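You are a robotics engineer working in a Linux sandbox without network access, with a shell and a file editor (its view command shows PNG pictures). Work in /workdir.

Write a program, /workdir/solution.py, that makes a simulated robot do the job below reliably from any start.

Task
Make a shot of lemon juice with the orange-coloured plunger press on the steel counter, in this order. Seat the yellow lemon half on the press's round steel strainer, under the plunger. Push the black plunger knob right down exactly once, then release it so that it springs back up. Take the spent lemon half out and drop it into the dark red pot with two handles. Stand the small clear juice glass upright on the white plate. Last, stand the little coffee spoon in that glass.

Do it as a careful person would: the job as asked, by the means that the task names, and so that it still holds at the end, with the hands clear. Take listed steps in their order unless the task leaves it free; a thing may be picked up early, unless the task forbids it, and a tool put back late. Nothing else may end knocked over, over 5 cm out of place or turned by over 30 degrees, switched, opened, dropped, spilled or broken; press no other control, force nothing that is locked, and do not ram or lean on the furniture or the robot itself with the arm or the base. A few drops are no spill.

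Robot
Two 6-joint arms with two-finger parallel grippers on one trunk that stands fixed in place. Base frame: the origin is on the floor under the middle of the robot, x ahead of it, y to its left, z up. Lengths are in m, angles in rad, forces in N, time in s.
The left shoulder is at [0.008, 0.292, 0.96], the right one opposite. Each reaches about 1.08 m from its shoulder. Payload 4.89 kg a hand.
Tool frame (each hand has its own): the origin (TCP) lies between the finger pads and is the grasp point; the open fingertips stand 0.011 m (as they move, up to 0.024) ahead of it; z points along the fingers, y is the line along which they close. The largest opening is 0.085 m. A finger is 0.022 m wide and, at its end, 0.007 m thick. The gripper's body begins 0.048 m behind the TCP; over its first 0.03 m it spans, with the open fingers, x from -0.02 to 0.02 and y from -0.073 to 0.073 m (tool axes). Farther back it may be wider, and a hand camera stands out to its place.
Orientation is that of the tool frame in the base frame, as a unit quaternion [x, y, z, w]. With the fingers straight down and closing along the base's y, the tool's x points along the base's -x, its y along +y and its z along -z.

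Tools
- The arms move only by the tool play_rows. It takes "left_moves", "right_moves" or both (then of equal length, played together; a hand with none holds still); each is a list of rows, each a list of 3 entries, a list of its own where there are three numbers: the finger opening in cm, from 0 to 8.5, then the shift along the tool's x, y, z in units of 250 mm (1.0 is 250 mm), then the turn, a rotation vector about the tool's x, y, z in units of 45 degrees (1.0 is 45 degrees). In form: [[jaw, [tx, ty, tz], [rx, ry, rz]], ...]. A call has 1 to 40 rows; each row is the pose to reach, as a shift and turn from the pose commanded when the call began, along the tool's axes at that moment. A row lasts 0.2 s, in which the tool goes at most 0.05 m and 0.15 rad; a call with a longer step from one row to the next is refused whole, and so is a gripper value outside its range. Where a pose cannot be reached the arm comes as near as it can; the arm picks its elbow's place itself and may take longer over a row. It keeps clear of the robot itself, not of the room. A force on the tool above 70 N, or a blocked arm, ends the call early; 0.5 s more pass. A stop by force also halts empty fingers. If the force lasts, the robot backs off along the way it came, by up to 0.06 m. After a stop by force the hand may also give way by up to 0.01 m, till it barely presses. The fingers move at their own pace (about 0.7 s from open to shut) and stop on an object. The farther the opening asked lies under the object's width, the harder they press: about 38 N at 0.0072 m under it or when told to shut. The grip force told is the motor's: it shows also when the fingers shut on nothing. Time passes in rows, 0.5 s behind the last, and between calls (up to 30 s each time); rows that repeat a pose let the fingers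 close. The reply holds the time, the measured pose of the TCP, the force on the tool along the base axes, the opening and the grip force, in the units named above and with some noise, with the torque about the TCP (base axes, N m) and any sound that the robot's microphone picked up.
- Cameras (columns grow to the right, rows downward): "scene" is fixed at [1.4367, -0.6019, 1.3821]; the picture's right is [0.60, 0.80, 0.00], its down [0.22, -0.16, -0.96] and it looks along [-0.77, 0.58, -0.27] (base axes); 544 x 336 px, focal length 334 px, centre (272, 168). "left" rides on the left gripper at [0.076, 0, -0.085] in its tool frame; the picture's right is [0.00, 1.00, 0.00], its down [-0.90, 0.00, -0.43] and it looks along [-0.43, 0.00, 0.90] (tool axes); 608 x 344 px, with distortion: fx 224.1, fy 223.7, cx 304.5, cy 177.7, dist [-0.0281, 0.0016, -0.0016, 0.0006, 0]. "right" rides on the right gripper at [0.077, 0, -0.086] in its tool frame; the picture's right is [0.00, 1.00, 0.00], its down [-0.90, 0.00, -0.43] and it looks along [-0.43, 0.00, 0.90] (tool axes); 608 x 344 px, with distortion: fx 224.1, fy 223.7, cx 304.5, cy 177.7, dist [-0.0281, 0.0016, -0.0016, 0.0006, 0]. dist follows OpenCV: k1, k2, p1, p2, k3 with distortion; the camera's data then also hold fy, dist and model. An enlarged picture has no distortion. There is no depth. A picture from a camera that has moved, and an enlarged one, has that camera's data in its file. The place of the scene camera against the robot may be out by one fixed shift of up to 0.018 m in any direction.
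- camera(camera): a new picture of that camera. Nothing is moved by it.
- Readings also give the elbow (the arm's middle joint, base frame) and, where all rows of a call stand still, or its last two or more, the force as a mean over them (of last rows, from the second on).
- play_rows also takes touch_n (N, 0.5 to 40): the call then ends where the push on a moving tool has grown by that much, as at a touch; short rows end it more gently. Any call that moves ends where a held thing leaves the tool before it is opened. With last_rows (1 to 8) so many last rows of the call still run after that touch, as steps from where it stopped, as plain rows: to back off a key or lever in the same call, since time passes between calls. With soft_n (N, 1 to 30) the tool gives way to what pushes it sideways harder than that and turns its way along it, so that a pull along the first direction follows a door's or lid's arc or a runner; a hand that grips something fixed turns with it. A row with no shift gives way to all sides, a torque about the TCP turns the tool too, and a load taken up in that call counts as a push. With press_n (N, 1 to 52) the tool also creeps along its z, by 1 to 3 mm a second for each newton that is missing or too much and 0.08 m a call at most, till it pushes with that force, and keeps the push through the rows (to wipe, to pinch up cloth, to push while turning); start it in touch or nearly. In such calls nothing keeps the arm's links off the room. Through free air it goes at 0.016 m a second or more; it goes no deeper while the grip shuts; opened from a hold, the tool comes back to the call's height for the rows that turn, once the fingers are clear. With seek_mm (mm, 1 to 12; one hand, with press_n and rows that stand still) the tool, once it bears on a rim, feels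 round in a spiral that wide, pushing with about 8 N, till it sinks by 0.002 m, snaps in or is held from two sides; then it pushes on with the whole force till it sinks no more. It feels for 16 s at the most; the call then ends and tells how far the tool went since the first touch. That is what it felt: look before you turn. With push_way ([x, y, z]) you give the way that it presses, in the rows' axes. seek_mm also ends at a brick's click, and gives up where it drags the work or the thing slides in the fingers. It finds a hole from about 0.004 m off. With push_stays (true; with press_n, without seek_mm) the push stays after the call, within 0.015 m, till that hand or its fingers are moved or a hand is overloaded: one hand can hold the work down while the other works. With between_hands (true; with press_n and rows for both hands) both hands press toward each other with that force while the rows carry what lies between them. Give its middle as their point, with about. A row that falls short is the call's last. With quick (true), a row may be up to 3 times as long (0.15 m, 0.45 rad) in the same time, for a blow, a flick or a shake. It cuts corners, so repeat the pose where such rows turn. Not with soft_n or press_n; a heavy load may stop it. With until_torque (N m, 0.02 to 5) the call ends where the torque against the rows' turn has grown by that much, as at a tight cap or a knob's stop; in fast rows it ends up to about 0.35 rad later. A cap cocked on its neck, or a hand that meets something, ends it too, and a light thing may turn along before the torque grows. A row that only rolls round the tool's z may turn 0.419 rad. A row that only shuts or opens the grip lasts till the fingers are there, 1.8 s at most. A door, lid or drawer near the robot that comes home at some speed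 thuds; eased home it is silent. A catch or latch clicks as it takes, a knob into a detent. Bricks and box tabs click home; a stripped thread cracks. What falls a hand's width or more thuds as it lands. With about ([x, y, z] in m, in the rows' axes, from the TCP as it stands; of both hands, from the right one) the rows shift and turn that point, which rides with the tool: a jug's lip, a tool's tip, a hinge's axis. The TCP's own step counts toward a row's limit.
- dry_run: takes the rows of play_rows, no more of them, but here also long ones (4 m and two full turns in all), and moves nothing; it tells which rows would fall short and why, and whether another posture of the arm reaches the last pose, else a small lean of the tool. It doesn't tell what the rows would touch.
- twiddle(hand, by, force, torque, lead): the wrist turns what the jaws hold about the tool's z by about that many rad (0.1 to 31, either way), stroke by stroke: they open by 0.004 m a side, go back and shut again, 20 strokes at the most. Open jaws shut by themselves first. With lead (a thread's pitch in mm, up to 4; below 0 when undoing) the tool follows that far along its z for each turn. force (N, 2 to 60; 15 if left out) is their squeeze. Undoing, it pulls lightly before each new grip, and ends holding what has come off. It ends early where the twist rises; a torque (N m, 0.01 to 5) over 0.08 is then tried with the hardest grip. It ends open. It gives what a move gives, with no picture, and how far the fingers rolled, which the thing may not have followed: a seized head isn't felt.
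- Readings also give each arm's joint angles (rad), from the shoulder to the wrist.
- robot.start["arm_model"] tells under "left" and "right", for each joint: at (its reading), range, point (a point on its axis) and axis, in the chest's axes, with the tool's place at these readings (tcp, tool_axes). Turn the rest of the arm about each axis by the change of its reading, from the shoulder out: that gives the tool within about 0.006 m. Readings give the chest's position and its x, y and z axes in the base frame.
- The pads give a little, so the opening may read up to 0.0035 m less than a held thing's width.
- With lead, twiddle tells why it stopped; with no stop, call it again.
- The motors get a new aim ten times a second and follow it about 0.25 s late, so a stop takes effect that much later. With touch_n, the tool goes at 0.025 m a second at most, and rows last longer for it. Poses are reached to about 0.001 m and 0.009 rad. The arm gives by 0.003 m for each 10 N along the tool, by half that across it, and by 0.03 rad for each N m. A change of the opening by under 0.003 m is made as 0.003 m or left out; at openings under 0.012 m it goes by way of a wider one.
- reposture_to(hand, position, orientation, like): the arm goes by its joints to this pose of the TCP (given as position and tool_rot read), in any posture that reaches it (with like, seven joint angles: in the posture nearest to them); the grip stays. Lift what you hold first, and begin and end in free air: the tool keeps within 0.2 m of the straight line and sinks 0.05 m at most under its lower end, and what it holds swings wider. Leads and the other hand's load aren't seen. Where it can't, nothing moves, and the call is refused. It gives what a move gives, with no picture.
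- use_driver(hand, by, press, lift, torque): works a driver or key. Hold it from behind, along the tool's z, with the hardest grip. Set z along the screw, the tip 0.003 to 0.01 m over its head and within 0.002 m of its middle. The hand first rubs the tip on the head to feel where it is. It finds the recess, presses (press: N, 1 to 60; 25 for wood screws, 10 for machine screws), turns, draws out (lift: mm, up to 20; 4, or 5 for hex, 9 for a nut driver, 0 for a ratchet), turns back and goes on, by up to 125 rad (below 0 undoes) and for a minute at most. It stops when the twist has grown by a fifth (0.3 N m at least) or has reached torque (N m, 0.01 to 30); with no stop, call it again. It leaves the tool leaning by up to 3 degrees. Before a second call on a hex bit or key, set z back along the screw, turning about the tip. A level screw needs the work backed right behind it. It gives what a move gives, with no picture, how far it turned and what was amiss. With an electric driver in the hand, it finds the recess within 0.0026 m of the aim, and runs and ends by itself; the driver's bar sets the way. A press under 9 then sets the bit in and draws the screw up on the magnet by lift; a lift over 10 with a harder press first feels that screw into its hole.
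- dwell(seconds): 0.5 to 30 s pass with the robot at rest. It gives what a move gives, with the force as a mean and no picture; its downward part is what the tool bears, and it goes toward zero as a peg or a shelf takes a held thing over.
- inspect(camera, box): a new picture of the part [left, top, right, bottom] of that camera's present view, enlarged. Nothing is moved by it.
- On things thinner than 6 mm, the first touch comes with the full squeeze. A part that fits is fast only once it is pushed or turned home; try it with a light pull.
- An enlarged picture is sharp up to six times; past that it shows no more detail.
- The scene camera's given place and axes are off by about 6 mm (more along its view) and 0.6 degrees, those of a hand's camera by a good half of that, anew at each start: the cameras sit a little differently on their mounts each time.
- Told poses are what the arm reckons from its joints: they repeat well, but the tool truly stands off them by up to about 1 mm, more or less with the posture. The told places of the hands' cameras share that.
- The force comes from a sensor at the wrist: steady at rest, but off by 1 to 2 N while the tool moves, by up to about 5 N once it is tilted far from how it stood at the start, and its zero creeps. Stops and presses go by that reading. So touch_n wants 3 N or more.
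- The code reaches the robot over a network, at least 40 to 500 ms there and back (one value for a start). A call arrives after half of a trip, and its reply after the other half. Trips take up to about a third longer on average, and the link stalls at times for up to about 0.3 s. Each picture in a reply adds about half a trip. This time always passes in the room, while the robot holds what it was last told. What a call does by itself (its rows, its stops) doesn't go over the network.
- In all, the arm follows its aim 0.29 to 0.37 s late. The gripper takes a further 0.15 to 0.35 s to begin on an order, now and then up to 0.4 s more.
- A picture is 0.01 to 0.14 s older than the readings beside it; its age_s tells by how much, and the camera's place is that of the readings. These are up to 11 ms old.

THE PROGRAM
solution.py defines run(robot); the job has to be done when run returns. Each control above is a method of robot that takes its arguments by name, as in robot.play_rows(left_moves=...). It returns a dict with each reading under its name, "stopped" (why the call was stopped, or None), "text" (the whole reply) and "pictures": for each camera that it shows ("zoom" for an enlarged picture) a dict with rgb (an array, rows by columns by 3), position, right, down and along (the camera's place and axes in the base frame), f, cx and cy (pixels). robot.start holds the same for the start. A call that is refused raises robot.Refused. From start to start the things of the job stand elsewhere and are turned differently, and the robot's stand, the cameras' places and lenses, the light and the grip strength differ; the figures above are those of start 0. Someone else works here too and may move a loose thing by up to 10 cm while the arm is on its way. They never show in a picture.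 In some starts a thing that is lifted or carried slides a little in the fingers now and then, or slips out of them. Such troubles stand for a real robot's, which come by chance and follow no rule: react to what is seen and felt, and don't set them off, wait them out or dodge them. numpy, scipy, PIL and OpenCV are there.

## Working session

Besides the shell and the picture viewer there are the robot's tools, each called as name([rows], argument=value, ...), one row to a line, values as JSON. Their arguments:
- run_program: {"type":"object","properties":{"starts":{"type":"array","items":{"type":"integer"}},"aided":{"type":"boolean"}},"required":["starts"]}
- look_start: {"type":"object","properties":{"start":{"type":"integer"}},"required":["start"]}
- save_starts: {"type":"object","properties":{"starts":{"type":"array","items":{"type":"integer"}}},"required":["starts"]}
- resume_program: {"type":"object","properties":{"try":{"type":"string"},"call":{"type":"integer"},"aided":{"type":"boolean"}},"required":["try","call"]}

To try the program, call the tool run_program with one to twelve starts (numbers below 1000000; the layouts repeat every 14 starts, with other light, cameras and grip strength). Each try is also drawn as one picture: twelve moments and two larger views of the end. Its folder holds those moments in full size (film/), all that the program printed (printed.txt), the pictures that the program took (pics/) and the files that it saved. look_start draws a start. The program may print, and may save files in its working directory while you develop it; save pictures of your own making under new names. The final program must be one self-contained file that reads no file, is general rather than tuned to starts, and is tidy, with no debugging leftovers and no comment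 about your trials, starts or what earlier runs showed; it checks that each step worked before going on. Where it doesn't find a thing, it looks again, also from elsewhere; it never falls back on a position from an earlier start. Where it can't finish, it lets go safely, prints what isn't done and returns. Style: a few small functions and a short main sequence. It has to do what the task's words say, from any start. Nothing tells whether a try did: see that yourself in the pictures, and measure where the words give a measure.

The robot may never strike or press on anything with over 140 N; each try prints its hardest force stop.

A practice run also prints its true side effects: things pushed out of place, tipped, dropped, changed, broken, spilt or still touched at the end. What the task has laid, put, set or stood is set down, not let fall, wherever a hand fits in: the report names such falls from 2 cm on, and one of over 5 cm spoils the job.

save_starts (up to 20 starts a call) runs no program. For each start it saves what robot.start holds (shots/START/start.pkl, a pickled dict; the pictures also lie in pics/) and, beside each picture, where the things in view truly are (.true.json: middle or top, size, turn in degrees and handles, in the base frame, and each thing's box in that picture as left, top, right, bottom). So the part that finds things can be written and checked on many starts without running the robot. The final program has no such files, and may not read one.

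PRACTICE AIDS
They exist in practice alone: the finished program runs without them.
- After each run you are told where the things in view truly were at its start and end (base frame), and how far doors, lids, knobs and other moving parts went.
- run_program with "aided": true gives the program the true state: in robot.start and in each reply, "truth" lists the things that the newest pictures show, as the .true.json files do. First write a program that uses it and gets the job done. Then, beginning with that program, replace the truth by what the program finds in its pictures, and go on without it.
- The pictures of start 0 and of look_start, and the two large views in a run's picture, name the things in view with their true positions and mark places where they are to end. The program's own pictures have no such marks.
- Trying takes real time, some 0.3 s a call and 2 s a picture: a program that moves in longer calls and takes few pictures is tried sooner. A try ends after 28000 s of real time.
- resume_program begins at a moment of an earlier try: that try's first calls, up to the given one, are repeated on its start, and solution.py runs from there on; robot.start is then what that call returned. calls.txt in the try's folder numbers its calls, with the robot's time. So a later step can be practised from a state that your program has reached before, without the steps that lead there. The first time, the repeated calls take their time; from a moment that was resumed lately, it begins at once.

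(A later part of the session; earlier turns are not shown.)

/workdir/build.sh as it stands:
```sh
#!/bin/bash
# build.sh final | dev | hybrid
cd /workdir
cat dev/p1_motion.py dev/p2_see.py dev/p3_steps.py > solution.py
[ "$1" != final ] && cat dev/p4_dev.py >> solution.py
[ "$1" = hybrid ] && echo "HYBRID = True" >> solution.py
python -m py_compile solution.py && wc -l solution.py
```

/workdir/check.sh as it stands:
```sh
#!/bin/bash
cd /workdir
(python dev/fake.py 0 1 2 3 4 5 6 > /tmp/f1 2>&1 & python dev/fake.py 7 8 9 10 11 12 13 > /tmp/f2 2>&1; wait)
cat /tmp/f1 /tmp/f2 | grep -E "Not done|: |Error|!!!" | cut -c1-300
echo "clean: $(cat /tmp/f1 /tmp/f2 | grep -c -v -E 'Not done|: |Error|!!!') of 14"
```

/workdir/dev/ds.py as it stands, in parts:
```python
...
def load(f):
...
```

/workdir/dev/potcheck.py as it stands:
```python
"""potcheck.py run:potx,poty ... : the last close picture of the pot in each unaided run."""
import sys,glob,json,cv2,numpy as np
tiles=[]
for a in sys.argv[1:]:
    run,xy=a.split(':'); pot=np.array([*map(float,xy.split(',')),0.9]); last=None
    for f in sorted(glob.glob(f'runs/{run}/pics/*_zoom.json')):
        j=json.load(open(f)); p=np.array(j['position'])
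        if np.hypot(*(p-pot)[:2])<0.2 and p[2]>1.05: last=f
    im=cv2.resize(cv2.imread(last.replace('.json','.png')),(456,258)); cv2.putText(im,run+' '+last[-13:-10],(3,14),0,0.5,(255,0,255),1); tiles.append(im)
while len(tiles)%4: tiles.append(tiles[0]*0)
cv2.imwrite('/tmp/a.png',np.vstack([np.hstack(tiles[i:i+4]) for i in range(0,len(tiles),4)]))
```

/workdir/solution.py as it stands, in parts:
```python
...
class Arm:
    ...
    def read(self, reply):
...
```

```bash
cd /workdir; cat > /tmp/gm.py <<'EOF'
import glob,pickle,numpy as np,os
for d in sorted(glob.glob('runs/02[0-5]_*')+glob.glob('runs/03[78]_*')+glob.glob('runs/043_*')):
    fs=sorted(glob.glob(d+'/*.pkl'))
    if not fs: continue
    prev={}; out=[]
    for f in fs:
        try: T=pickle.load(open(f,'rb'))['truth']
        except Exception: continue
        if 'citrus press strainer' not in T: continue
        pr=np.array(T['citrus press strainer']['top'][:2])
        for n in ('small glass','enamel pot','serving platter'):
            if n in T:
                c=np.array(T[n]['centre'][:2])-pr
                pl=np.array(T['serving platter']['centre'][:2])-pr if 'serving platter' in T else np.zeros(2)
                if n in prev and np.linalg.norm(c-prev[n])>0.015 and (n!='small glass' or (np.linalg.norm(c)>0.014 and np.linalg.norm(c-pl)>0.025)):
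                    out.append(f"{n.split()[-1]} {prev[n].round(3)}->{c.round(3)} d={np.linalg.norm(c-prev[n]):.3f} z={T[n]['centre'][2]}")
                prev[n]=c
    if out: print(d[5:],out)
EOF
python /tmp/gm.py
```

```text
038_start120 ['glass [-0.047  0.008]->[0.011 0.01 ] d=0.058 z=0.942']
043_start126 ['glass [0.043 0.01 ]->[-0.015  0.001] d=0.059 z=0.942']
043_start139 ['platter [-0.086 -0.199]->[-0.117 -0.278] d=0.085 z=0.894']
```

```bash
cd /workdir; ./check.sh; python dev/fake_moved.py glass 0.055 0 2 4 6 8 11 12 13; ./build.sh final; cp solution.py dev/old/final_048.py
```

```text
clean: 14 of 14
glass failed 0 of 25
1116 solution.py
```

run_program(starts=[226])

```text
start 226: the program ran to its end; ended at 553 s after 268 calls; force stops 0; side effects: none; picture: runs/048_start226/film.png
truly, at the start (base frame, m): lemon half middle [0.759, -0.279, 0.902], turned -166.0 degrees; citrus press strainer top [0.88, -0.06, 1.034], turned 90.0 degrees; citrus press plunger middle [0.88, -0.06, 1.193], slid to -0.0 (shut 0.0, open 0.086); enamel pot middle [0.976, 0.323, 0.94], turned -74.0 degrees; small glass middle [0.902, -0.028, 0.942], turned 121.0 degrees; serving platter middle [0.798, -0.27, 0.894], turned -166.0 degrees; coffee spoon middle [0.875, -0.478, 0.885], turned 114.0 degrees
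truly, at the end (base frame, m): lemon half middle [0.992, 0.319, 0.894], turned -117.0 degrees; citrus press strainer top [0.88, -0.06, 1.034], turned 90.0 degrees; citrus press plunger middle [0.88, -0.06, 1.193], slid to -0.0 (shut 0.0, open 0.086); enamel pot middle [0.976, 0.323, 0.94], turned -74.0 degrees; small glass middle [0.791, -0.271, 0.939], turned 113.0 degrees; serving platter middle [0.798, -0.27, 0.894], turned -166.0 degrees; coffee spoon middle [0.797, -0.274, 0.95], turned 172.0 degrees
truly, parts that move: citrus press plunger slides from 0 (shut) to 86 (open) mm: -0 at the start, -0 to 75.4 on the way, -0 at the end; brava sauce pump head slides from 0 (shut) to 30 (open) mm: -0 at the start, -0 to -0 on the way, -0 at the end; napkin drawer slides from 0 (shut) to 400 (open) mm: 0 at the start, 0 to 0 on the way, 0 at the end; roll drawer slides from 0 (shut) to 400 (open) mm: 0 at the start, 0 to 0 on the way, 0 at the end; alioli pump head slides from 0 (shut) to 30 (open) mm: -0 at the start, -0 to -0 on the way, -0 at the end; toaster browning dial turns from 0 (shut) to 250 (open) degrees: 100 at the start, 100 to 100 on the way, 100 at the end; toaster lever slides from 0 (shut) to 76 (open) mm: -0 at the start, -0 to -0 on the way, -0 at the end
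drop the lemon into the pot: stopped in row 5 (left hand): the held thing left the tool
```

```bash
cd /workdir; cmp solution.py dev/old/final_048.py && echo same; awk '$2>112 && $2<140' runs/047_start226/calls.txt | cut -c1-40 | tr '\n' ';'
```

```text
same
62 112.9 s play_rows;63 115.2 s play_rows;64 117.3 s play_rows;65 117.6 s inspect;66 123.8 s play_rows;67 127.7 s play_rows;68 128.8 s play_rows;69 129.9 s play_rows;70 133.7 s reposture_to;71 135.2 s play_rows;72 135.5 s inspect;73 137.0 s play_rows;74 137.3 s inspect;75 139.8 s play_rows;
```

resume_program(try="047_start226", call=70)

```text
start 226: the program ran to its end; ended at 566 s after 222 calls; force stops 0; side effects: none; picture: runs/049_start226/film.png
truly, at the start (base frame, m): lemon half middle [0.759, -0.279, 0.902], turned -166.0 degrees; citrus press strainer top [0.88, -0.06, 1.034], turned 90.0 degrees; citrus press plunger middle [0.88, -0.06, 1.193], slid to -0.0 (shut 0.0, open 0.086); enamel pot middle [0.976, 0.323, 0.94], turned -74.0 degrees; small glass middle [0.902, -0.028, 0.942], turned 121.0 degrees; serving platter middle [0.798, -0.27, 0.894], turned -166.0 degrees; coffee spoon middle [0.875, -0.478, 0.885], turned 114.0 degrees
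truly, at the end (base frame, m): lemon half middle [1.07, 0.357, 0.894], turned -117.0 degrees; citrus press strainer top [0.88, -0.06, 1.034], turned 90.0 degrees; citrus press plunger middle [0.88, -0.06, 1.193], slid to -0.0 (shut 0.0, open 0.086); enamel pot middle [1.037, 0.369, 0.94], turned -74.0 degrees; small glass middle [0.793, -0.259, 0.939], turned 100.0 degrees; serving platter middle [0.798, -0.27, 0.894], turned -166.0 degrees; coffee spoon middle [0.799, -0.258, 0.951], turned 175.0 degrees
truly, parts that move: citrus press plunger slides from 0 (shut) to 86 (open) mm: -0 at the start, -0 to 75.6 on the way, -0 at the end; brava sauce pump head slides from 0 (shut) to 30 (open) mm: -0 at the start, -0 to -0 on the way, -0 at the end; napkin drawer slides from 0 (shut) to 400 (open) mm: 0 at the start, 0 to 0 on the way, 0 at the end; roll drawer slides from 0 (shut) to 400 (open) mm: 0 at the start, 0 to 0 on the way, 0 at the end; heat lamp switch turns from -30 (shut) to 30 (open) degrees: -30 at the start, -30 to -30 on the way, -30 at the end; alioli pump head slides from 0 (shut) to 30 (open) mm: -0 at the start, -0 to -0 on the way, -0 at the end; toaster browning dial turns from 0 (shut) to 250 (open) degrees: 100 at the start, 100 to 100 on the way, 100 at the end; toaster lever slides from 0 (shut) to 76 (open) mm: -0 at the start, -0 to -0 on the way, -0 at the end
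```

run_program(starts=[237,238,239,240,241,242,243,244,245,246,247,248])

```text
start 237: the program ran to its end; ended at 1422 s after 563 calls; force stops 0; side effects: none; picture: runs/050_start237/film.png
truly, at the start (base frame, m): lemon half middle [0.806, -0.121, 0.902], turned -162.0 degrees; citrus press strainer top [0.93, 0.09, 1.034], turned 90.0 degrees; citrus press plunger middle [0.93, 0.09, 1.193], slid to -0.0 (shut 0.0, open 0.086); enamel pot middle [0.956, 0.396, 0.94], turned 1.0 degrees; small glass middle [0.896, 0.075, 0.942], turned 98.0 degrees; serving platter middle [0.844, -0.109, 0.894], turned -162.0 degrees; coffee spoon middle [0.901, -0.382, 0.885], turned -116.0 degrees
truly, at the end (base frame, m): citrus press strainer top [0.93, 0.09, 1.034], turned 90.0 degrees; citrus press plunger middle [0.93, 0.09, 1.193], slid to -0.0 (shut 0.0, open 0.086); enamel pot middle [0.956, 0.396, 0.94], turned 0.0 degrees; small glass middle [0.843, -0.107, 0.939], turned 71.0 degrees; serving platter middle [0.844, -0.109, 0.894], turned -162.0 degrees; coffee spoon middle [0.848, -0.105, 0.95], turned -152.0 degrees
truly, parts that move: citrus press plunger slides from 0 (shut) to 86 (open) mm: -0 at the start, -0 to 75.3 on the way, -0 at the end; napkin drawer slides from 0 (shut) to 400 (open) mm: 0 at the start, 0 to 0 on the way, 0 at the end; brava sauce pump head slides from 0 (shut) to 30 (open) mm: -0 at the start, -0 to -0 on the way, -0 at the end; roll drawer slides from 0 (shut) to 400 (open) mm: 0 at the start, 0 to 0 on the way, 0 at the end; alioli pump head slides from 0 (shut) to 30 (open) mm: -0 at the start, -0 to -0 on the way, -0 at the end; toaster browning dial turns from 0 (shut) to 250 (open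) degrees: 100 at the start, 100 to 100 on the way, 100 at the end; toaster lever slides from 0 (shut) to 76 (open) mm: -0 at the start, -0 to -0 on the way, -0 at the end
stand the spoon in the glass: the spoon is not in the fingers
stand the spoon in the glass: stopped in row 3 (right hand): the held thing left the tool
stand the spoon in the glass: there is no clear way to reach it
stand the spoon in the glass: stopped in row 5 (right hand): the held thing left the tool
stand the spoon in the glass: stopped in row 6 (right hand): the held thing left the tool

start 238: the program ran to its end; ended at 492 s after 236 calls; force stops 0; side effects: none; picture: runs/050_start238/film.png
truly, at the start (base frame, m): lemon half middle [0.744, -0.207, 0.902], turned -83.0 degrees; citrus press strainer top [0.88, 0.04, 1.034], turned 90.0 degrees; citrus press plunger middle [0.88, 0.04, 1.193], slid to -0.0 (shut 0.0, open 0.086); enamel pot middle [0.774, 0.434, 0.94], turned -40.0 degrees; small glass middle [0.923, 0.05, 0.942], turned -157.0 degrees; serving platter middle [0.739, -0.167, 0.894], turned -83.0 degrees; coffee spoon middle [0.716, -0.408, 0.885], turned 66.0 degrees
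truly, at the end (base frame, m): lemon half middle [0.797, 0.444, 0.894], turned -36.0 degrees; citrus press strainer top [0.88, 0.04, 1.034], turned 90.0 degrees; citrus press plunger middle [0.88, 0.04, 1.193], slid to -0.0 (shut 0.0, open 0.086); enamel pot middle [0.774, 0.434, 0.94], turned -40.0 degrees; small glass middle [0.736, -0.168, 0.939], turned 178.0 degrees; serving platter middle [0.739, -0.167, 0.894], turned -83.0 degrees; coffee spoon middle [0.74, -0.164, 0.95], turned -150.0 degrees
truly, parts that move: citrus press plunger slides from 0 (shut) to 86 (open) mm: -0 at the start, -0 to 75.4 on the way, -0 at the end; napkin drawer slides from 0 (shut) to 400 (open) mm: 0 at the start, 0 to 0 on the way, 0 at the end; brava sauce pump head slides from 0 (shut) to 30 (open) mm: -0 at the start, -0 to -0 on the way, -0 at the end; dish cupboard left door turns from 0 (shut) to 105 (open) degrees: 0 at the start, 0 to 0 on the way, 0 at the end; roll drawer slides from 0 (shut) to 400 (open) mm: 0 at the start, 0 to 0 on the way, 0 at the end; toaster browning dial turns from 0 (shut) to 250 (open) degrees: 100 at the start, 100 to 100 on the way, 100 at the end; alioli pump head slides from 0 (shut) to 30 (open) mm: -0 at the start, -0 to -0 on the way, -0 at the end

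start 239: the program ran to its end; ended at 393 s after 228 calls; force stops 0; side effects: none; picture: runs/050_start239/film.png
truly, at the start (base frame, m): lemon half middle [0.759, -0.177, 0.902], turned -158.0 degrees; citrus press strainer top [0.78, 0.04, 1.034], turned 90.0 degrees; citrus press plunger middle [0.78, 0.04, 1.193], slid to -0.0 (shut 0.0, open 0.086); enamel pot middle [0.698, 0.429, 0.94], turned 82.0 degrees; small glass middle [0.78, 0.04, 0.942], turned -90.0 degrees; serving platter middle [0.796, -0.162, 0.894], turned -158.0 degrees; coffee spoon middle [0.721, -0.457, 0.885], turned 160.0 degrees
truly, at the end (base frame, m): citrus press strainer top [0.78, 0.04, 1.034], turned 90.0 degrees; citrus press plunger middle [0.78, 0.04, 1.193], slid to -0.0 (shut 0.0, open 0.086); enamel pot middle [0.698, 0.429, 0.94], turned 82.0 degrees; small glass middle [0.785, -0.167, 0.939], turned -105.0 degrees; serving platter middle [0.796, -0.162, 0.894], turned -158.0 degrees; coffee spoon middle [0.792, -0.169, 0.951], turned -170.0 degrees
truly, parts that move: citrus press plunger slides from 0 (shut) to 86 (open) mm: -0 at the start, -0 to 74.5 on the way, -0 at the end; napkin drawer slides from 0 (shut) to 400 (open) mm: 0 at the start, 0 to 0 on the way, 0 at the end; alioli pump head slides from 0 (shut) to 30 (open) mm: -0 at the start, -0 to -0 on the way, -0 at the end; brava sauce pump head slides from 0 (shut) to 30 (open) mm: -0 at the start, -0 to -0 on the way, -0 at the end; roll drawer slides from 0 (shut) to 400 (open) mm: 0 at the start, 0 to 0 on the way, 0 at the end; toaster browning dial turns from 0 (shut) to 250 (open) degrees: 100 at the start, 100 to 100 on the way, 100 at the end; toaster lever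 slides from 0 (shut) to 76 (open) mm: -0 at the start, -0 to -0 on the way, -0 at the end

start 240: the program ran to its end; ended at 439 s after 246 calls; force stops 0; side effects: none; picture: runs/050_start240/film.png
truly, at the start (base frame, m): lemon half middle [0.759, -0.279, 0.902], turned -166.0 degrees; citrus press strainer top [0.88, -0.06, 1.034], turned 90.0 degrees; citrus press plunger middle [0.88, -0.06, 1.193], slid to -0.0 (shut 0.0, open 0.086); enamel pot middle [0.976, 0.323, 0.94], turned -74.0 degrees; small glass middle [0.902, -0.028, 0.942], turned 121.0 degrees; serving platter middle [0.798, -0.27, 0.894], turned -166.0 degrees; coffee spoon middle [0.875, -0.478, 0.885], turned 114.0 degrees
truly, at the end (base frame, m): lemon half middle [1.005, 0.333, 0.894], turned -126.0 degrees; citrus press strainer top [0.88, -0.06, 1.034], turned 90.0 degrees; citrus press plunger middle [0.88, -0.06, 1.193], slid to -0.0 (shut 0.0, open 0.086); enamel pot middle [0.976, 0.323, 0.94], turned -74.0 degrees; small glass middle [0.796, -0.278, 0.939], turned 127.0 degrees; serving platter middle [0.798, -0.27, 0.894], turned -166.0 degrees; coffee spoon middle [0.802, -0.278, 0.95], turned -176.0 degrees
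truly, parts that move: citrus press plunger slides from 0 (shut) to 86 (open) mm: -0 at the start, -0 to 75 on the way, -0 at the end; brava sauce pump head slides from 0 (shut) to 30 (open) mm: -0 at the start, -0 to -0 on the way, -0 at the end; napkin drawer slides from 0 (shut) to 400 (open) mm: 0 at the start, 0 to 0 on the way, 0 at the end; roll drawer slides from 0 (shut) to 400 (open) mm: 0 at the start, 0 to 0 on the way, 0 at the end; alioli pump head slides from 0 (shut) to 30 (open) mm: -0 at the start, -0 to -0 on the way, -0 at the end; toaster browning dial turns from 0 (shut) to 250 (open) degrees: 100 at the start, 100 to 100 on the way, 100 at the end; toaster lever slides from 0 (shut) to 76 (open) mm: -0 at the start, -0 to -0 on the way, -0 at the end

start 241: the program ran to its end; ended at 483 s after 247 calls; force stops 0; side effects: none; picture: runs/050_start241/film.png
truly, at the start (base frame, m): lemon half middle [0.807, -0.171, 0.902], turned 69.0 degrees; citrus press strainer top [0.83, -0.01, 1.034], turned 90.0 degrees; citrus press plunger middle [0.83, -0.01, 1.193], slid to -0.0 (shut 0.0, open 0.086); enamel pot middle [0.764, 0.302, 0.94], turned 142.0 degrees; small glass middle [0.83, -0.01, 0.942], turned -90.0 degrees; serving platter middle [0.793, -0.209, 0.894], turned 69.0 degrees; coffee spoon middle [0.702, -0.476, 0.885], turned 128.0 degrees
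truly, at the end (base frame, m): lemon half middle [0.791, 0.309, 0.898], turned 106.0 degrees; citrus press strainer top [0.83, -0.01, 1.034], turned 90.0 degrees; citrus press plunger middle [0.83, -0.01, 1.193], slid to -0.0 (shut 0.0, open 0.086); enamel pot middle [0.764, 0.302, 0.94], turned 142.0 degrees; small glass middle [0.776, -0.213, 0.939], turned -116.0 degrees; serving platter middle [0.793, -0.209, 0.894], turned 69.0 degrees; coffee spoon middle [0.782, -0.211, 0.95], turned -172.0 degrees; heat lamp switch middle [0.819, 0.3, 1.432], turned to -30.0 degrees (shut -30.0, open 30.0)
truly, parts that move: citrus press plunger slides from 0 (shut) to 86 (open) mm: -0 at the start, -0 to 75.3 on the way, -0 at the end; brava sauce pump head slides from 0 (shut) to 30 (open) mm: -0 at the start, -0 to -0 on the way, -0 at the end; alioli pump head slides from 0 (shut) to 30 (open) mm: -0 at the start, -0 to -0 on the way, -0 at the end; napkin drawer slides from 0 (shut) to 400 (open) mm: 0 at the start, 0 to 0 on the way, 0 at the end; roll drawer slides from 0 (shut) to 400 (open) mm: 0 at the start, 0 to 0 on the way, 0 at the end; toaster browning dial turns from 0 (shut) to 250 (open) degrees: 100 at the start, 100 to 100 on the way, 100 at the end; toaster lever slides from 0 (shut) to 76 (open) mm: -0 at the start, -0 to -0 on the way, -0 at the end; heat lamp switch turns from -30 (shut) to 30 (open) degrees: -30 at the start, -30 to -30 on the way, -30 at the end
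seat the lemon: stopped in row 6 (right hand): the held thing left the tool

start 242: the program ran to its end; ended at 422 s after 245 calls; force stops 0; side effects: none; picture: runs/050_start242/film.png
truly, at the start (base frame, m): lemon half middle [0.711, -0.045, 0.902], turned 117.0 degrees; citrus press strainer top [0.83, 0.19, 1.034], turned 90.0 degrees; citrus press plunger middle [0.83, 0.19, 1.193], slid to -0.0 (shut 0.0, open 0.086); enamel pot middle [0.771, 0.507, 0.94], turned -55.0 degrees; small glass middle [0.787, 0.182, 0.942], turned -18.0 degrees; serving platter middle [0.729, -0.081, 0.894], turned 117.0 degrees; coffee spoon middle [0.776, -0.296, 0.885], turned 32.0 degrees
truly, at the end (base frame, m): lemon half middle [0.795, 0.516, 0.894], turned -171.0 degrees; citrus press strainer top [0.83, 0.19, 1.034], turned 90.0 degrees; citrus press plunger middle [0.83, 0.19, 1.193], slid to -0.0 (shut 0.0, open 0.086); enamel pot middle [0.771, 0.507, 0.94], turned -55.0 degrees; small glass middle [0.725, -0.089, 0.939], turned -41.0 degrees; serving platter middle [0.729, -0.081, 0.894], turned 117.0 degrees; coffee spoon middle [0.729, -0.084, 0.95], turned -142.0 degrees; heat lamp switch middle [0.819, 0.5, 1.432], turned to -30.0 degrees (shut -30.0, open 30.0)
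truly, parts that move: citrus press plunger slides from 0 (shut) to 86 (open) mm: -0 at the start, -0 to 74.5 on the way, -0 at the end; heat lamp switch turns from -30 (shut) to 30 (open) degrees: -30 at the start, -30 to -30 on the way, -30 at the end; napkin drawer slides from 0 (shut) to 400 (open) mm: 0 at the start, 0 to 0 on the way, 0 at the end; brava sauce pump head slides from 0 (shut) to 30 (open) mm: -0 at the start, -0 to -0 on the way, -0 at the end; roll drawer slides from 0 (shut) to 400 (open) mm: 0 at the start, 0 to 0 on the way, 0 at the end; alioli pump head slides from 0 (shut) to 30 (open) mm: -0 at the start, -0 to -0 on the way, -0 at the end; toaster browning dial turns from 0 (shut) to 250 (open) degrees: 100 at the start, 100 to 100 on the way, 100 at the end; toaster lever slides from 0 (shut) to 76 (open) mm: -0 at the start, -0 to -0 on the way, -0 at the end

start 243: the program ran to its end; ended at 560 s after 306 calls; force stops 0; side effects: none; picture: runs/050_start243/film.png
truly, at the start (base frame, m): lemon half middle [0.645, -0.24, 0.902], turned 168.0 degrees; citrus press strainer top [0.78, -0.06, 1.034], turned 90.0 degrees; citrus press plunger middle [0.78, -0.06, 1.193], slid to -0.0 (shut 0.0, open 0.086); enamel pot middle [0.686, 0.296, 0.94], turned -161.0 degrees; small glass middle [0.797, -0.025, 0.942], turned -26.0 degrees; serving platter middle [0.684, -0.248, 0.894], turned 168.0 degrees; coffee spoon middle [0.633, -0.498, 0.885], turned -159.0 degrees
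truly, at the end (base frame, m): lemon half middle [0.714, 0.298, 0.895], turned -163.0 degrees; citrus press strainer top [0.78, -0.06, 1.034], turned 90.0 degrees; citrus press plunger middle [0.78, -0.06, 1.193], slid to -0.0 (shut 0.0, open 0.086); enamel pot middle [0.686, 0.296, 0.94], turned -161.0 degrees; small glass middle [0.682, -0.25, 0.939], turned -22.0 degrees; serving platter middle [0.684, -0.248, 0.894], turned 168.0 degrees; coffee spoon middle [0.688, -0.251, 0.95], turned -180.0 degrees
truly, parts that move: citrus press plunger slides from 0 (shut) to 86 (open) mm: -0 at the start, -0 to 73.5 on the way, -0 at the end; brava sauce pump head slides from 0 (shut) to 30 (open) mm: -0 at the start, -0 to -0 on the way, -0 at the end; alioli pump head slides from 0 (shut) to 30 (open) mm: -0 at the start, -0 to -0 on the way, -0 at the end; napkin drawer slides from 0 (shut) to 400 (open) mm: 0 at the start, 0 to 0 on the way, 0 at the end; roll drawer slides from 0 (shut) to 400 (open) mm: 0 at the start, 0 to 0 on the way, 0 at the end; dish cupboard left door turns from 0 (shut) to 105 (open) degrees: 0 at the start, 0 to 0 on the way, 0 at the end; toaster browning dial turns from 0 (shut) to 250 (open) degrees: 100 at the start, 100 to 100 on the way, 100 at the end; toaster lever slides from 0 (shut) to 76 (open) mm: -0 at the start, -0 to -0 on the way, -0 at the end
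stand the spoon in the glass: the spoon is not in the fingers
stand the spoon in the glass: stopped in row 12 (right hand): the held thing left the tool

start 244: the program ran to its end; ended at 447 s after 251 calls; force stops 0; side effects: none; picture: runs/050_start244/film.png
truly, at the start (base frame, m): lemon half middle [0.881, -0.372, 0.902], turned 22.0 degrees; citrus press strainer top [0.93, -0.11, 1.034], turned 90.0 degrees; citrus press plunger middle [0.93, -0.11, 1.193], slid to -0.0 (shut 0.0, open 0.086); enamel pot middle [0.894, 0.209, 0.94], turned 175.0 degrees; small glass middle [0.946, -0.076, 0.942], turned 37.0 degrees; serving platter middle [0.844, -0.388, 0.894], turned 22.0 degrees; coffee spoon middle [0.833, -0.577, 0.885], turned -180.0 degrees
truly, at the end (base frame, m): citrus press strainer top [0.93, -0.11, 1.034], turned 90.0 degrees; citrus press plunger middle [0.93, -0.11, 1.193], slid to -0.0 (shut 0.0, open 0.086); enamel pot middle [0.894, 0.209, 0.94], turned 175.0 degrees; small glass middle [0.843, -0.387, 0.939], turned 11.0 degrees; serving platter middle [0.844, -0.388, 0.894], turned 22.0 degrees; coffee spoon middle [0.852, -0.388, 0.952], turned 170.0 degrees
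truly, parts that move: citrus press plunger slides from 0 (shut) to 86 (open) mm: -0 at the start, -0 to 75.5 on the way, -0 at the end; napkin drawer slides from 0 (shut) to 400 (open) mm: 0 at the start, 0 to 0 on the way, 0 at the end; brava sauce pump head slides from 0 (shut) to 30 (open) mm: -0 at the start, -0 to -0 on the way, -0 at the end; alioli pump head slides from 0 (shut) to 30 (open) mm: -0 at the start, -0 to -0 on the way, -0 at the end; roll drawer slides from 0 (shut) to 400 (open) mm: 0 at the start, 0 to 0 on the way, 0 at the end; toaster browning dial turns from 0 (shut) to 250 (open) degrees: 100 at the start, 100 to 100 on the way, 100 at the end; toaster lever slides from 0 (shut) to 76 (open) mm: -0 at the start, -0 to -0 on the way, -0 at the end

start 245: the program ran to its end; ended at 577 s after 311 calls; force stops 0; side effects: none; picture: runs/050_start245/film.png
truly, at the start (base frame, m): lemon half middle [0.737, -0.219, 0.902], turned 106.0 degrees; citrus press strainer top [0.88, -0.06, 1.034], turned 90.0 degrees; citrus press plunger middle [0.88, -0.06, 1.193], slid to -0.0 (shut 0.0, open 0.086); enamel pot middle [0.796, 0.448, 0.94], turned 98.0 degrees; small glass middle [0.88, -0.06, 0.942], turned -90.0 degrees; serving platter middle [0.748, -0.258, 0.894], turned 106.0 degrees; coffee spoon middle [0.839, -0.545, 0.885], turned -131.0 degrees
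truly, at the end (base frame, m): citrus press strainer top [0.88, -0.06, 1.034], turned 90.0 degrees; citrus press plunger middle [0.88, -0.06, 1.193], slid to -0.0 (shut 0.0, open 0.086); enamel pot middle [0.796, 0.448, 0.94], turned 98.0 degrees; small glass middle [0.745, -0.259, 0.939], turned -90.0 degrees; serving platter middle [0.748, -0.258, 0.894], turned 106.0 degrees; coffee spoon middle [0.75, -0.259, 0.95], turned -178.0 degrees
truly, parts that move: citrus press plunger slides from 0 (shut) to 86 (open) mm: -0 at the start, -0 to 74.9 on the way, -0 at the end; brava sauce pump head slides from 0 (shut) to 30 (open) mm: -0 at the start, -0 to -0 on the way, -0 at the end; napkin drawer slides from 0 (shut) to 400 (open) mm: 0 at the start, 0 to 0 on the way, 0 at the end; roll drawer slides from 0 (shut) to 400 (open) mm: 0 at the start, 0 to 0 on the way, 0 at the end; bell button slides from 0 (shut) to 4 (open) mm: -0 at the start, -0 to -0 on the way, -0 at the end; alioli pump head slides from 0 (shut) to 30 (open) mm: -0 at the start, -0 to -0 on the way, -0 at the end; toaster browning dial turns from 0 (shut) to 250 (open) degrees: 100 at the start, 100 to 100 on the way, 100 at the end; toaster lever slides from 0 (shut) to 76 (open) mm: -0 at the start, -0 to -0 on the way, -0 at the end
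drop the lemon into the pot: stopped in row 6 (left hand): the held thing left the tool
stand the spoon in the glass: the spoon is not in the fingers
stand the spoon in the glass: stopped in row 6 (right hand): the held thing left the tool

start 246: the program ran to its end; ended at 441 s after 247 calls; force stops 0; side effects: none; picture: runs/050_start246/film.png
truly, at the start (base frame, m): lemon half middle [0.864, -0.048, 0.902], turned 79.0 degrees; citrus press strainer top [0.98, 0.09, 1.034], turned 90.0 degrees; citrus press plunger middle [0.98, 0.09, 1.193], slid to -0.0 (shut 0.0, open 0.086); enamel pot middle [0.898, 0.327, 0.94], turned 34.0 degrees; small glass middle [0.933, 0.098, 0.942], turned 11.0 degrees; serving platter middle [0.856, -0.088, 0.894], turned 79.0 degrees; coffee spoon middle [0.846, -0.35, 0.885], turned -83.0 degrees
truly, at the end (base frame, m): lemon half middle [0.92, 0.319, 0.894], turned 87.0 degrees; citrus press strainer top [0.98, 0.09, 1.034], turned 90.0 degrees; citrus press plunger middle [0.98, 0.09, 1.193], slid to -0.0 (shut 0.0, open 0.086); enamel pot middle [0.898, 0.327, 0.94], turned 34.0 degrees; small glass middle [0.835, -0.088, 0.939], turned -14.0 degrees; serving platter middle [0.856, -0.088, 0.894], turned 79.0 degrees; coffee spoon middle [0.84, -0.084, 0.95], turned -150.0 degrees
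truly, parts that move: citrus press plunger slides from 0 (shut) to 86 (open) mm: -0 at the start, -0 to 74.5 on the way, -0 at the end; napkin drawer slides from 0 (shut) to 400 (open) mm: 0 at the start, 0 to 0 on the way, 0 at the end; brava sauce pump head slides from 0 (shut) to 30 (open) mm: -0 at the start, -0 to -0 on the way, -0 at the end; roll drawer slides from 0 (shut) to 400 (open) mm: 0 at the start, 0 to 0 on the way, 0 at the end; dish cupboard left door turns from 0 (shut) to 105 (open) degrees: 0 at the start, 0 to 0 on the way, 0 at the end; alioli pump head slides from 0 (shut) to 30 (open) mm: -0 at the start, -0 to -0 on the way, -0 at the end

start 247: the program ran to its end; ended at 451 s after 228 calls; force stops 0; side effects: none; picture: runs/050_start247/film.png
truly, at the start (base frame, m): lemon half middle [0.896, -0.185, 0.902], turned -102.0 degrees; citrus press strainer top [0.83, 0.04, 1.034], turned 90.0 degrees; citrus press plunger middle [0.83, 0.04, 1.193], slid to -0.0 (shut 0.0, open 0.086); enamel pot middle [0.738, 0.29, 0.94], turned 166.0 degrees; small glass middle [0.83, 0.04, 0.942], turned -90.0 degrees; serving platter middle [0.904, -0.146, 0.894], turned -102.0 degrees; coffee spoon middle [0.793, -0.361, 0.885], turned -58.0 degrees
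truly, at the end (base frame, m): citrus press strainer top [0.83, 0.04, 1.034], turned 90.0 degrees; citrus press plunger middle [0.83, 0.04, 1.193], slid to -0.0 (shut 0.0, open 0.086); enamel pot middle [0.738, 0.29, 0.94], turned 166.0 degrees; small glass middle [0.903, -0.15, 0.939], turned -72.0 degrees; serving platter middle [0.904, -0.146, 0.894], turned -102.0 degrees; coffee spoon middle [0.908, -0.147, 0.95], turned -158.0 degrees
truly, parts that move: citrus press plunger slides from 0 (shut) to 86 (open) mm: -0 at the start, -0 to 75.3 on the way, -0 at the end; napkin drawer slides from 0 (shut) to 400 (open) mm: 0 at the start, 0 to 0 on the way, 0 at the end; alioli pump head slides from 0 (shut) to 30 (open) mm: -0 at the start, -0 to -0 on the way, -0 at the end; brava sauce pump head slides from 0 (shut) to 30 (open) mm: -0 at the start, -0 to -0 on the way, -0 at the end; roll drawer slides from 0 (shut) to 400 (open) mm: 0 at the start, 0 to 0 on the way, 0 at the end; dish cupboard left door turns from 0 (shut) to 105 (open) degrees: 0 at the start, 0 to 0 on the way, 0 at the end

start 248: the program ran to its end; ended at 616 s after 314 calls; force stops 0; side effects: none; picture: runs/050_start248/film.png
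truly, at the start (base frame, m): lemon half middle [1.022, -0.218, 0.902], turned 9.0 degrees; citrus press strainer top [0.93, -0.01, 1.034], turned 90.0 degrees; citrus press plunger middle [0.93, -0.01, 1.193], slid to -0.0 (shut 0.0, open 0.086); enamel pot middle [0.866, 0.32, 0.94], turned -103.0 degrees; small glass middle [0.93, -0.01, 0.942], turned -90.0 degrees; serving platter middle [0.982, -0.225, 0.894], turned 9.0 degrees; coffee spoon middle [0.894, -0.507, 0.885], turned 38.0 degrees
truly, at the end (base frame, m): lemon half middle [0.895, 0.325, 0.895], turned 38.0 degrees; citrus press strainer top [0.93, -0.01, 1.034], turned 90.0 degrees; citrus press plunger middle [0.93, -0.01, 1.193], slid to -0.0 (shut 0.0, open 0.086); enamel pot middle [0.866, 0.32, 0.94], turned -103.0 degrees; small glass middle [1.008, -0.277, 0.939], turned -94.0 degrees; serving platter middle [1.007, -0.276, 0.894], turned 10.0 degrees; coffee spoon middle [1.015, -0.277, 0.95], turned -166.0 degrees
truly, parts that move: citrus press plunger slides from 0 (shut) to 86 (open) mm: -0 at the start, -0 to 73.7 on the way, -0 at the end; napkin drawer slides from 0 (shut) to 400 (open) mm: 0 at the start, 0 to 0 on the way, 0 at the end; alioli pump head slides from 0 (shut) to 30 (open) mm: -0 at the start, -0 to -0 on the way, -0 at the end; brava sauce pump head slides from 0 (shut) to 30 (open) mm: -0 at the start, -0 to -0 on the way, -0 at the end; heat lamp switch turns from -30 (shut) to 30 (open) degrees: -30 at the start, -30 to -30 on the way, -30 at the end; roll drawer slides from 0 (shut) to 400 (open) mm: 0 at the start, 0 to 0 on the way, 0 at the end; toaster browning dial turns from 0 (shut) to 250 (open) degrees: 100 at the start, 100 to 100 on the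 way, 100 at the end; toaster lever slides from 0 (shut) to 76 (open) mm: -0 at the start, -0 to -0 on the way, -0 at the end
seat the lemon: stopped in row 9 (right hand): the held thing left the tool
stand the spoon in the glass: stopped in row 6 (right hand): the held thing left the tool
stand the spoon in the glass: stopped in row 12 (right hand): the held thing left the tool
```

```bash
cd /workdir; python dev/potcheck.py 050_start237:0.956,0.396 050_start239:0.698,0.429 050_start244:0.894,0.209 050_start245:0.796,0.448 050_start247:0.738,0.29 047_start225:0.698,0.429 047_start227:0.764,0.302 047_start233:0.738,0.29
cat > dev/endcheck.py <<'EOF'
import glob,cv2,numpy as np,sys
tiles=[]
for d in sys.argv[1:]:
    f=sorted(glob.glob(d+'/pics/*_zoom.png'))[-2]
    im=cv2.imread(f); h,w=im.shape[:2]; im=cv2.resize(cv2.rotate(im[:, w//2-int(.55*h):w//2+int(.55*h)],cv2.ROTATE_180),(264,240)); cv2.putText(im,d[-3:],(3,14),0,0.5,(255,0,255),1); tiles.append(im)
while len(tiles)%6: tiles.append(tiles[0]*0)
cv2.imwrite('/tmp/b.png',np.vstack([np.hstack(tiles[i:i+6]) for i in range(0,len(tiles),6)]))
EOF
python dev/endcheck.py runs/050_start2*
python - <<'EOF'
import glob,json,numpy as np
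for r in ('050_start243','050_start245','050_start237','046_start218'):
    out=[]
    for f in sorted(glob.glob(f'/workdir/runs/{r}/pics/*_zoom.json')):
        j=json.load(open(f)); p=np.array(j['position']); n=int(f[-13:-10])
        if n>225 and j['along'][2]<-0.75 and p[2]<1.2: out.append((n,p.round(2).tolist()))
    print(r,out)
EOF
```

```text
050_start243 [(257, [0.57, -0.51, 1.05]), (258, [0.57, -0.51, 1.05]), (288, [0.62, -0.54, 1.05]), (289, [0.62, -0.54, 1.05]), (320, [0.65, -0.54, 1.05]), (321, [0.65, -0.54, 1.05])]
050_start245 [(262, [0.79, -0.57, 1.05]), (263, [0.79, -0.57, 1.05]), (293, [0.76, -0.51, 1.05]), (294, [0.76, -0.51, 1.05]), (326, [0.78, -0.5, 1.05]), (327, [0.78, -0.5, 1.05])]
050_start237 [(260, [0.86, -0.42, 1.05]), (261, [0.86, -0.42, 1.05]), (294, [0.83, -0.36, 1.05]), (295, [0.83, -0.36, 1.05]), (347, [0.76, -0.33, 1.05]), (348, [0.76, -0.33, 1.05]), (352, [0.61, -0.19, 1.05]), (353, [0.61, -0.19, 1.05]), (361, [0.65, 0.05, 1.05]), (362, [0.65, 0.05, 1.05]), (471, [0.95, -0.14, 1.08]), (472, [0.95, -0.14, 1.08]), (501, [0.77, 0.09, 1.07]), (502, [0.77, 0.09, 1.07]), (504, [0.84, 0.09, 1.07]), (521, [0.72, -0.11, 1.07]), (530, [0.73, -0.04, 1.05]), (531, [0.73, -0.04, 1.05]), (562, [0.75, -0.04, 1.05]), (563, [0.75, -0.04, 1.05]), (594, [0.74, -0.04, 1.05]), (595, [0.74, -0.04, 1.05])]
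046_start218 [(261, [0.81, -0.24, 1.05]), (262, [0.81, -0.24, 1.05]), (293, [0.78, -0.26, 1.05]), (294, [0.78, -0.26, 1.05])]
```

View /tmp/a.png

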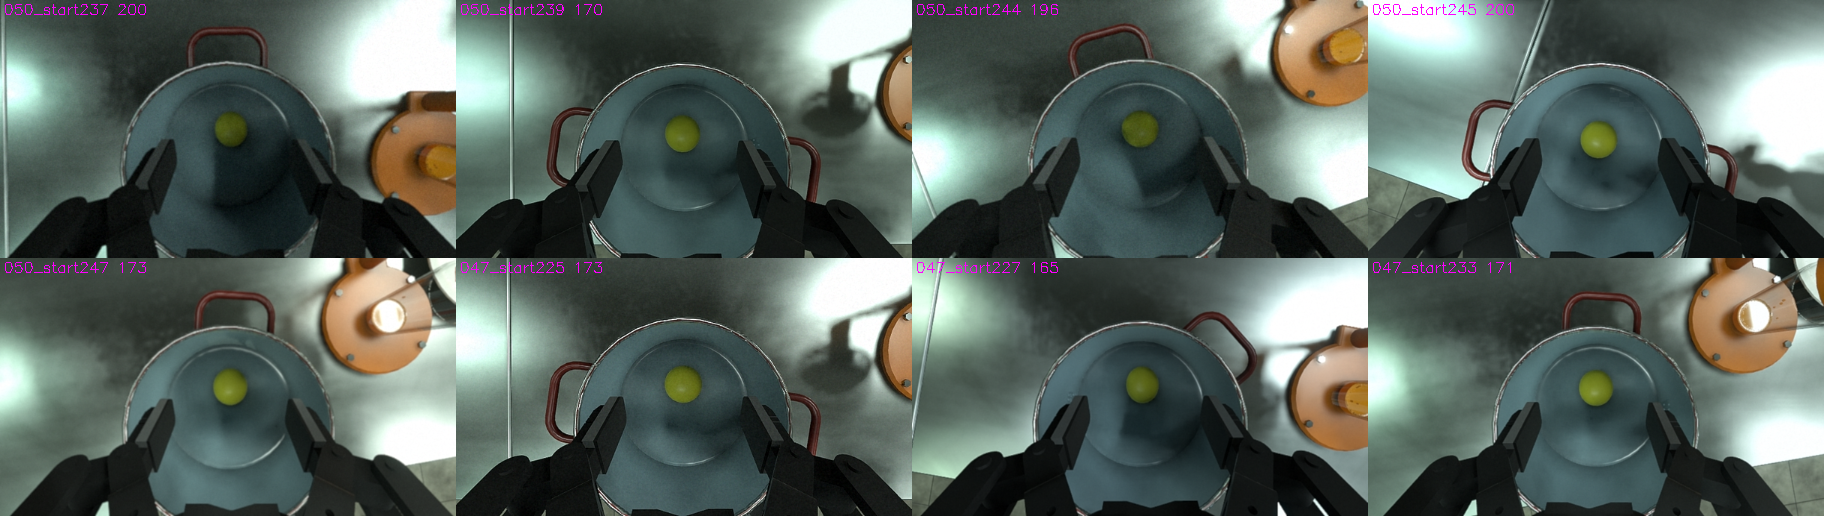

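View /tmp/b.png

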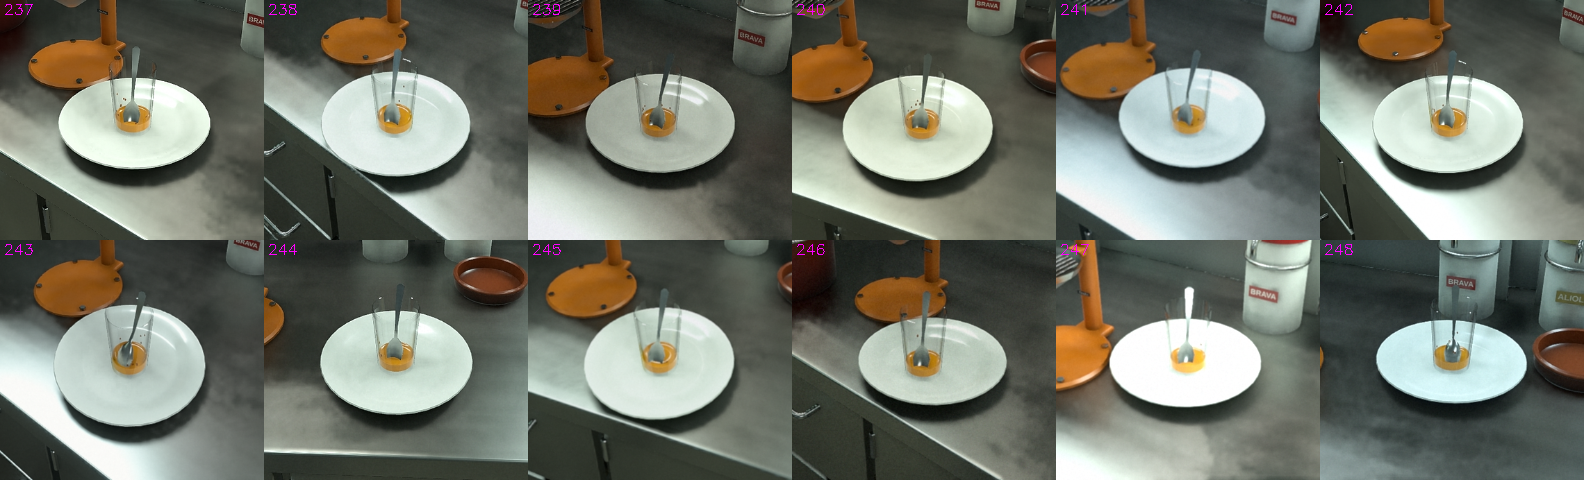

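```bash
cd /workdir && cmp solution.py dev/old/final_048.py && echo "identical to tested build" && wc -l solution.py && python3 -c "import ast;ast.parse(open('solution.py').read());print('parses')" && echo "--- imports" && grep -nE "^\s*(import|from) " solution.py && echo "--- file access / leftovers" && (grep -nE "\bopen\(|imwrite|imread|pickle|np\.(save|load)|truth|TODO|debug|DEBUG" solution.py || echo none) && echo "--- prints" && grep -n "print(" solution.py
```

```text
identical to tested build
1116 solution.py
parses
--- imports
2:from contextlib import suppress
3:from itertools import product, takewhile
5:import cv2
6:import numpy as np
7:from scipy import ndimage
8:from scipy.spatial.transform import Rotation as Rot
--- file access / leftovers
none
--- prints
1103:            print(f"{step.__name__.replace('_', ' ')}: {trouble}")
1114:        print('Not done:', step.__name__.replace('_', ' '))
```

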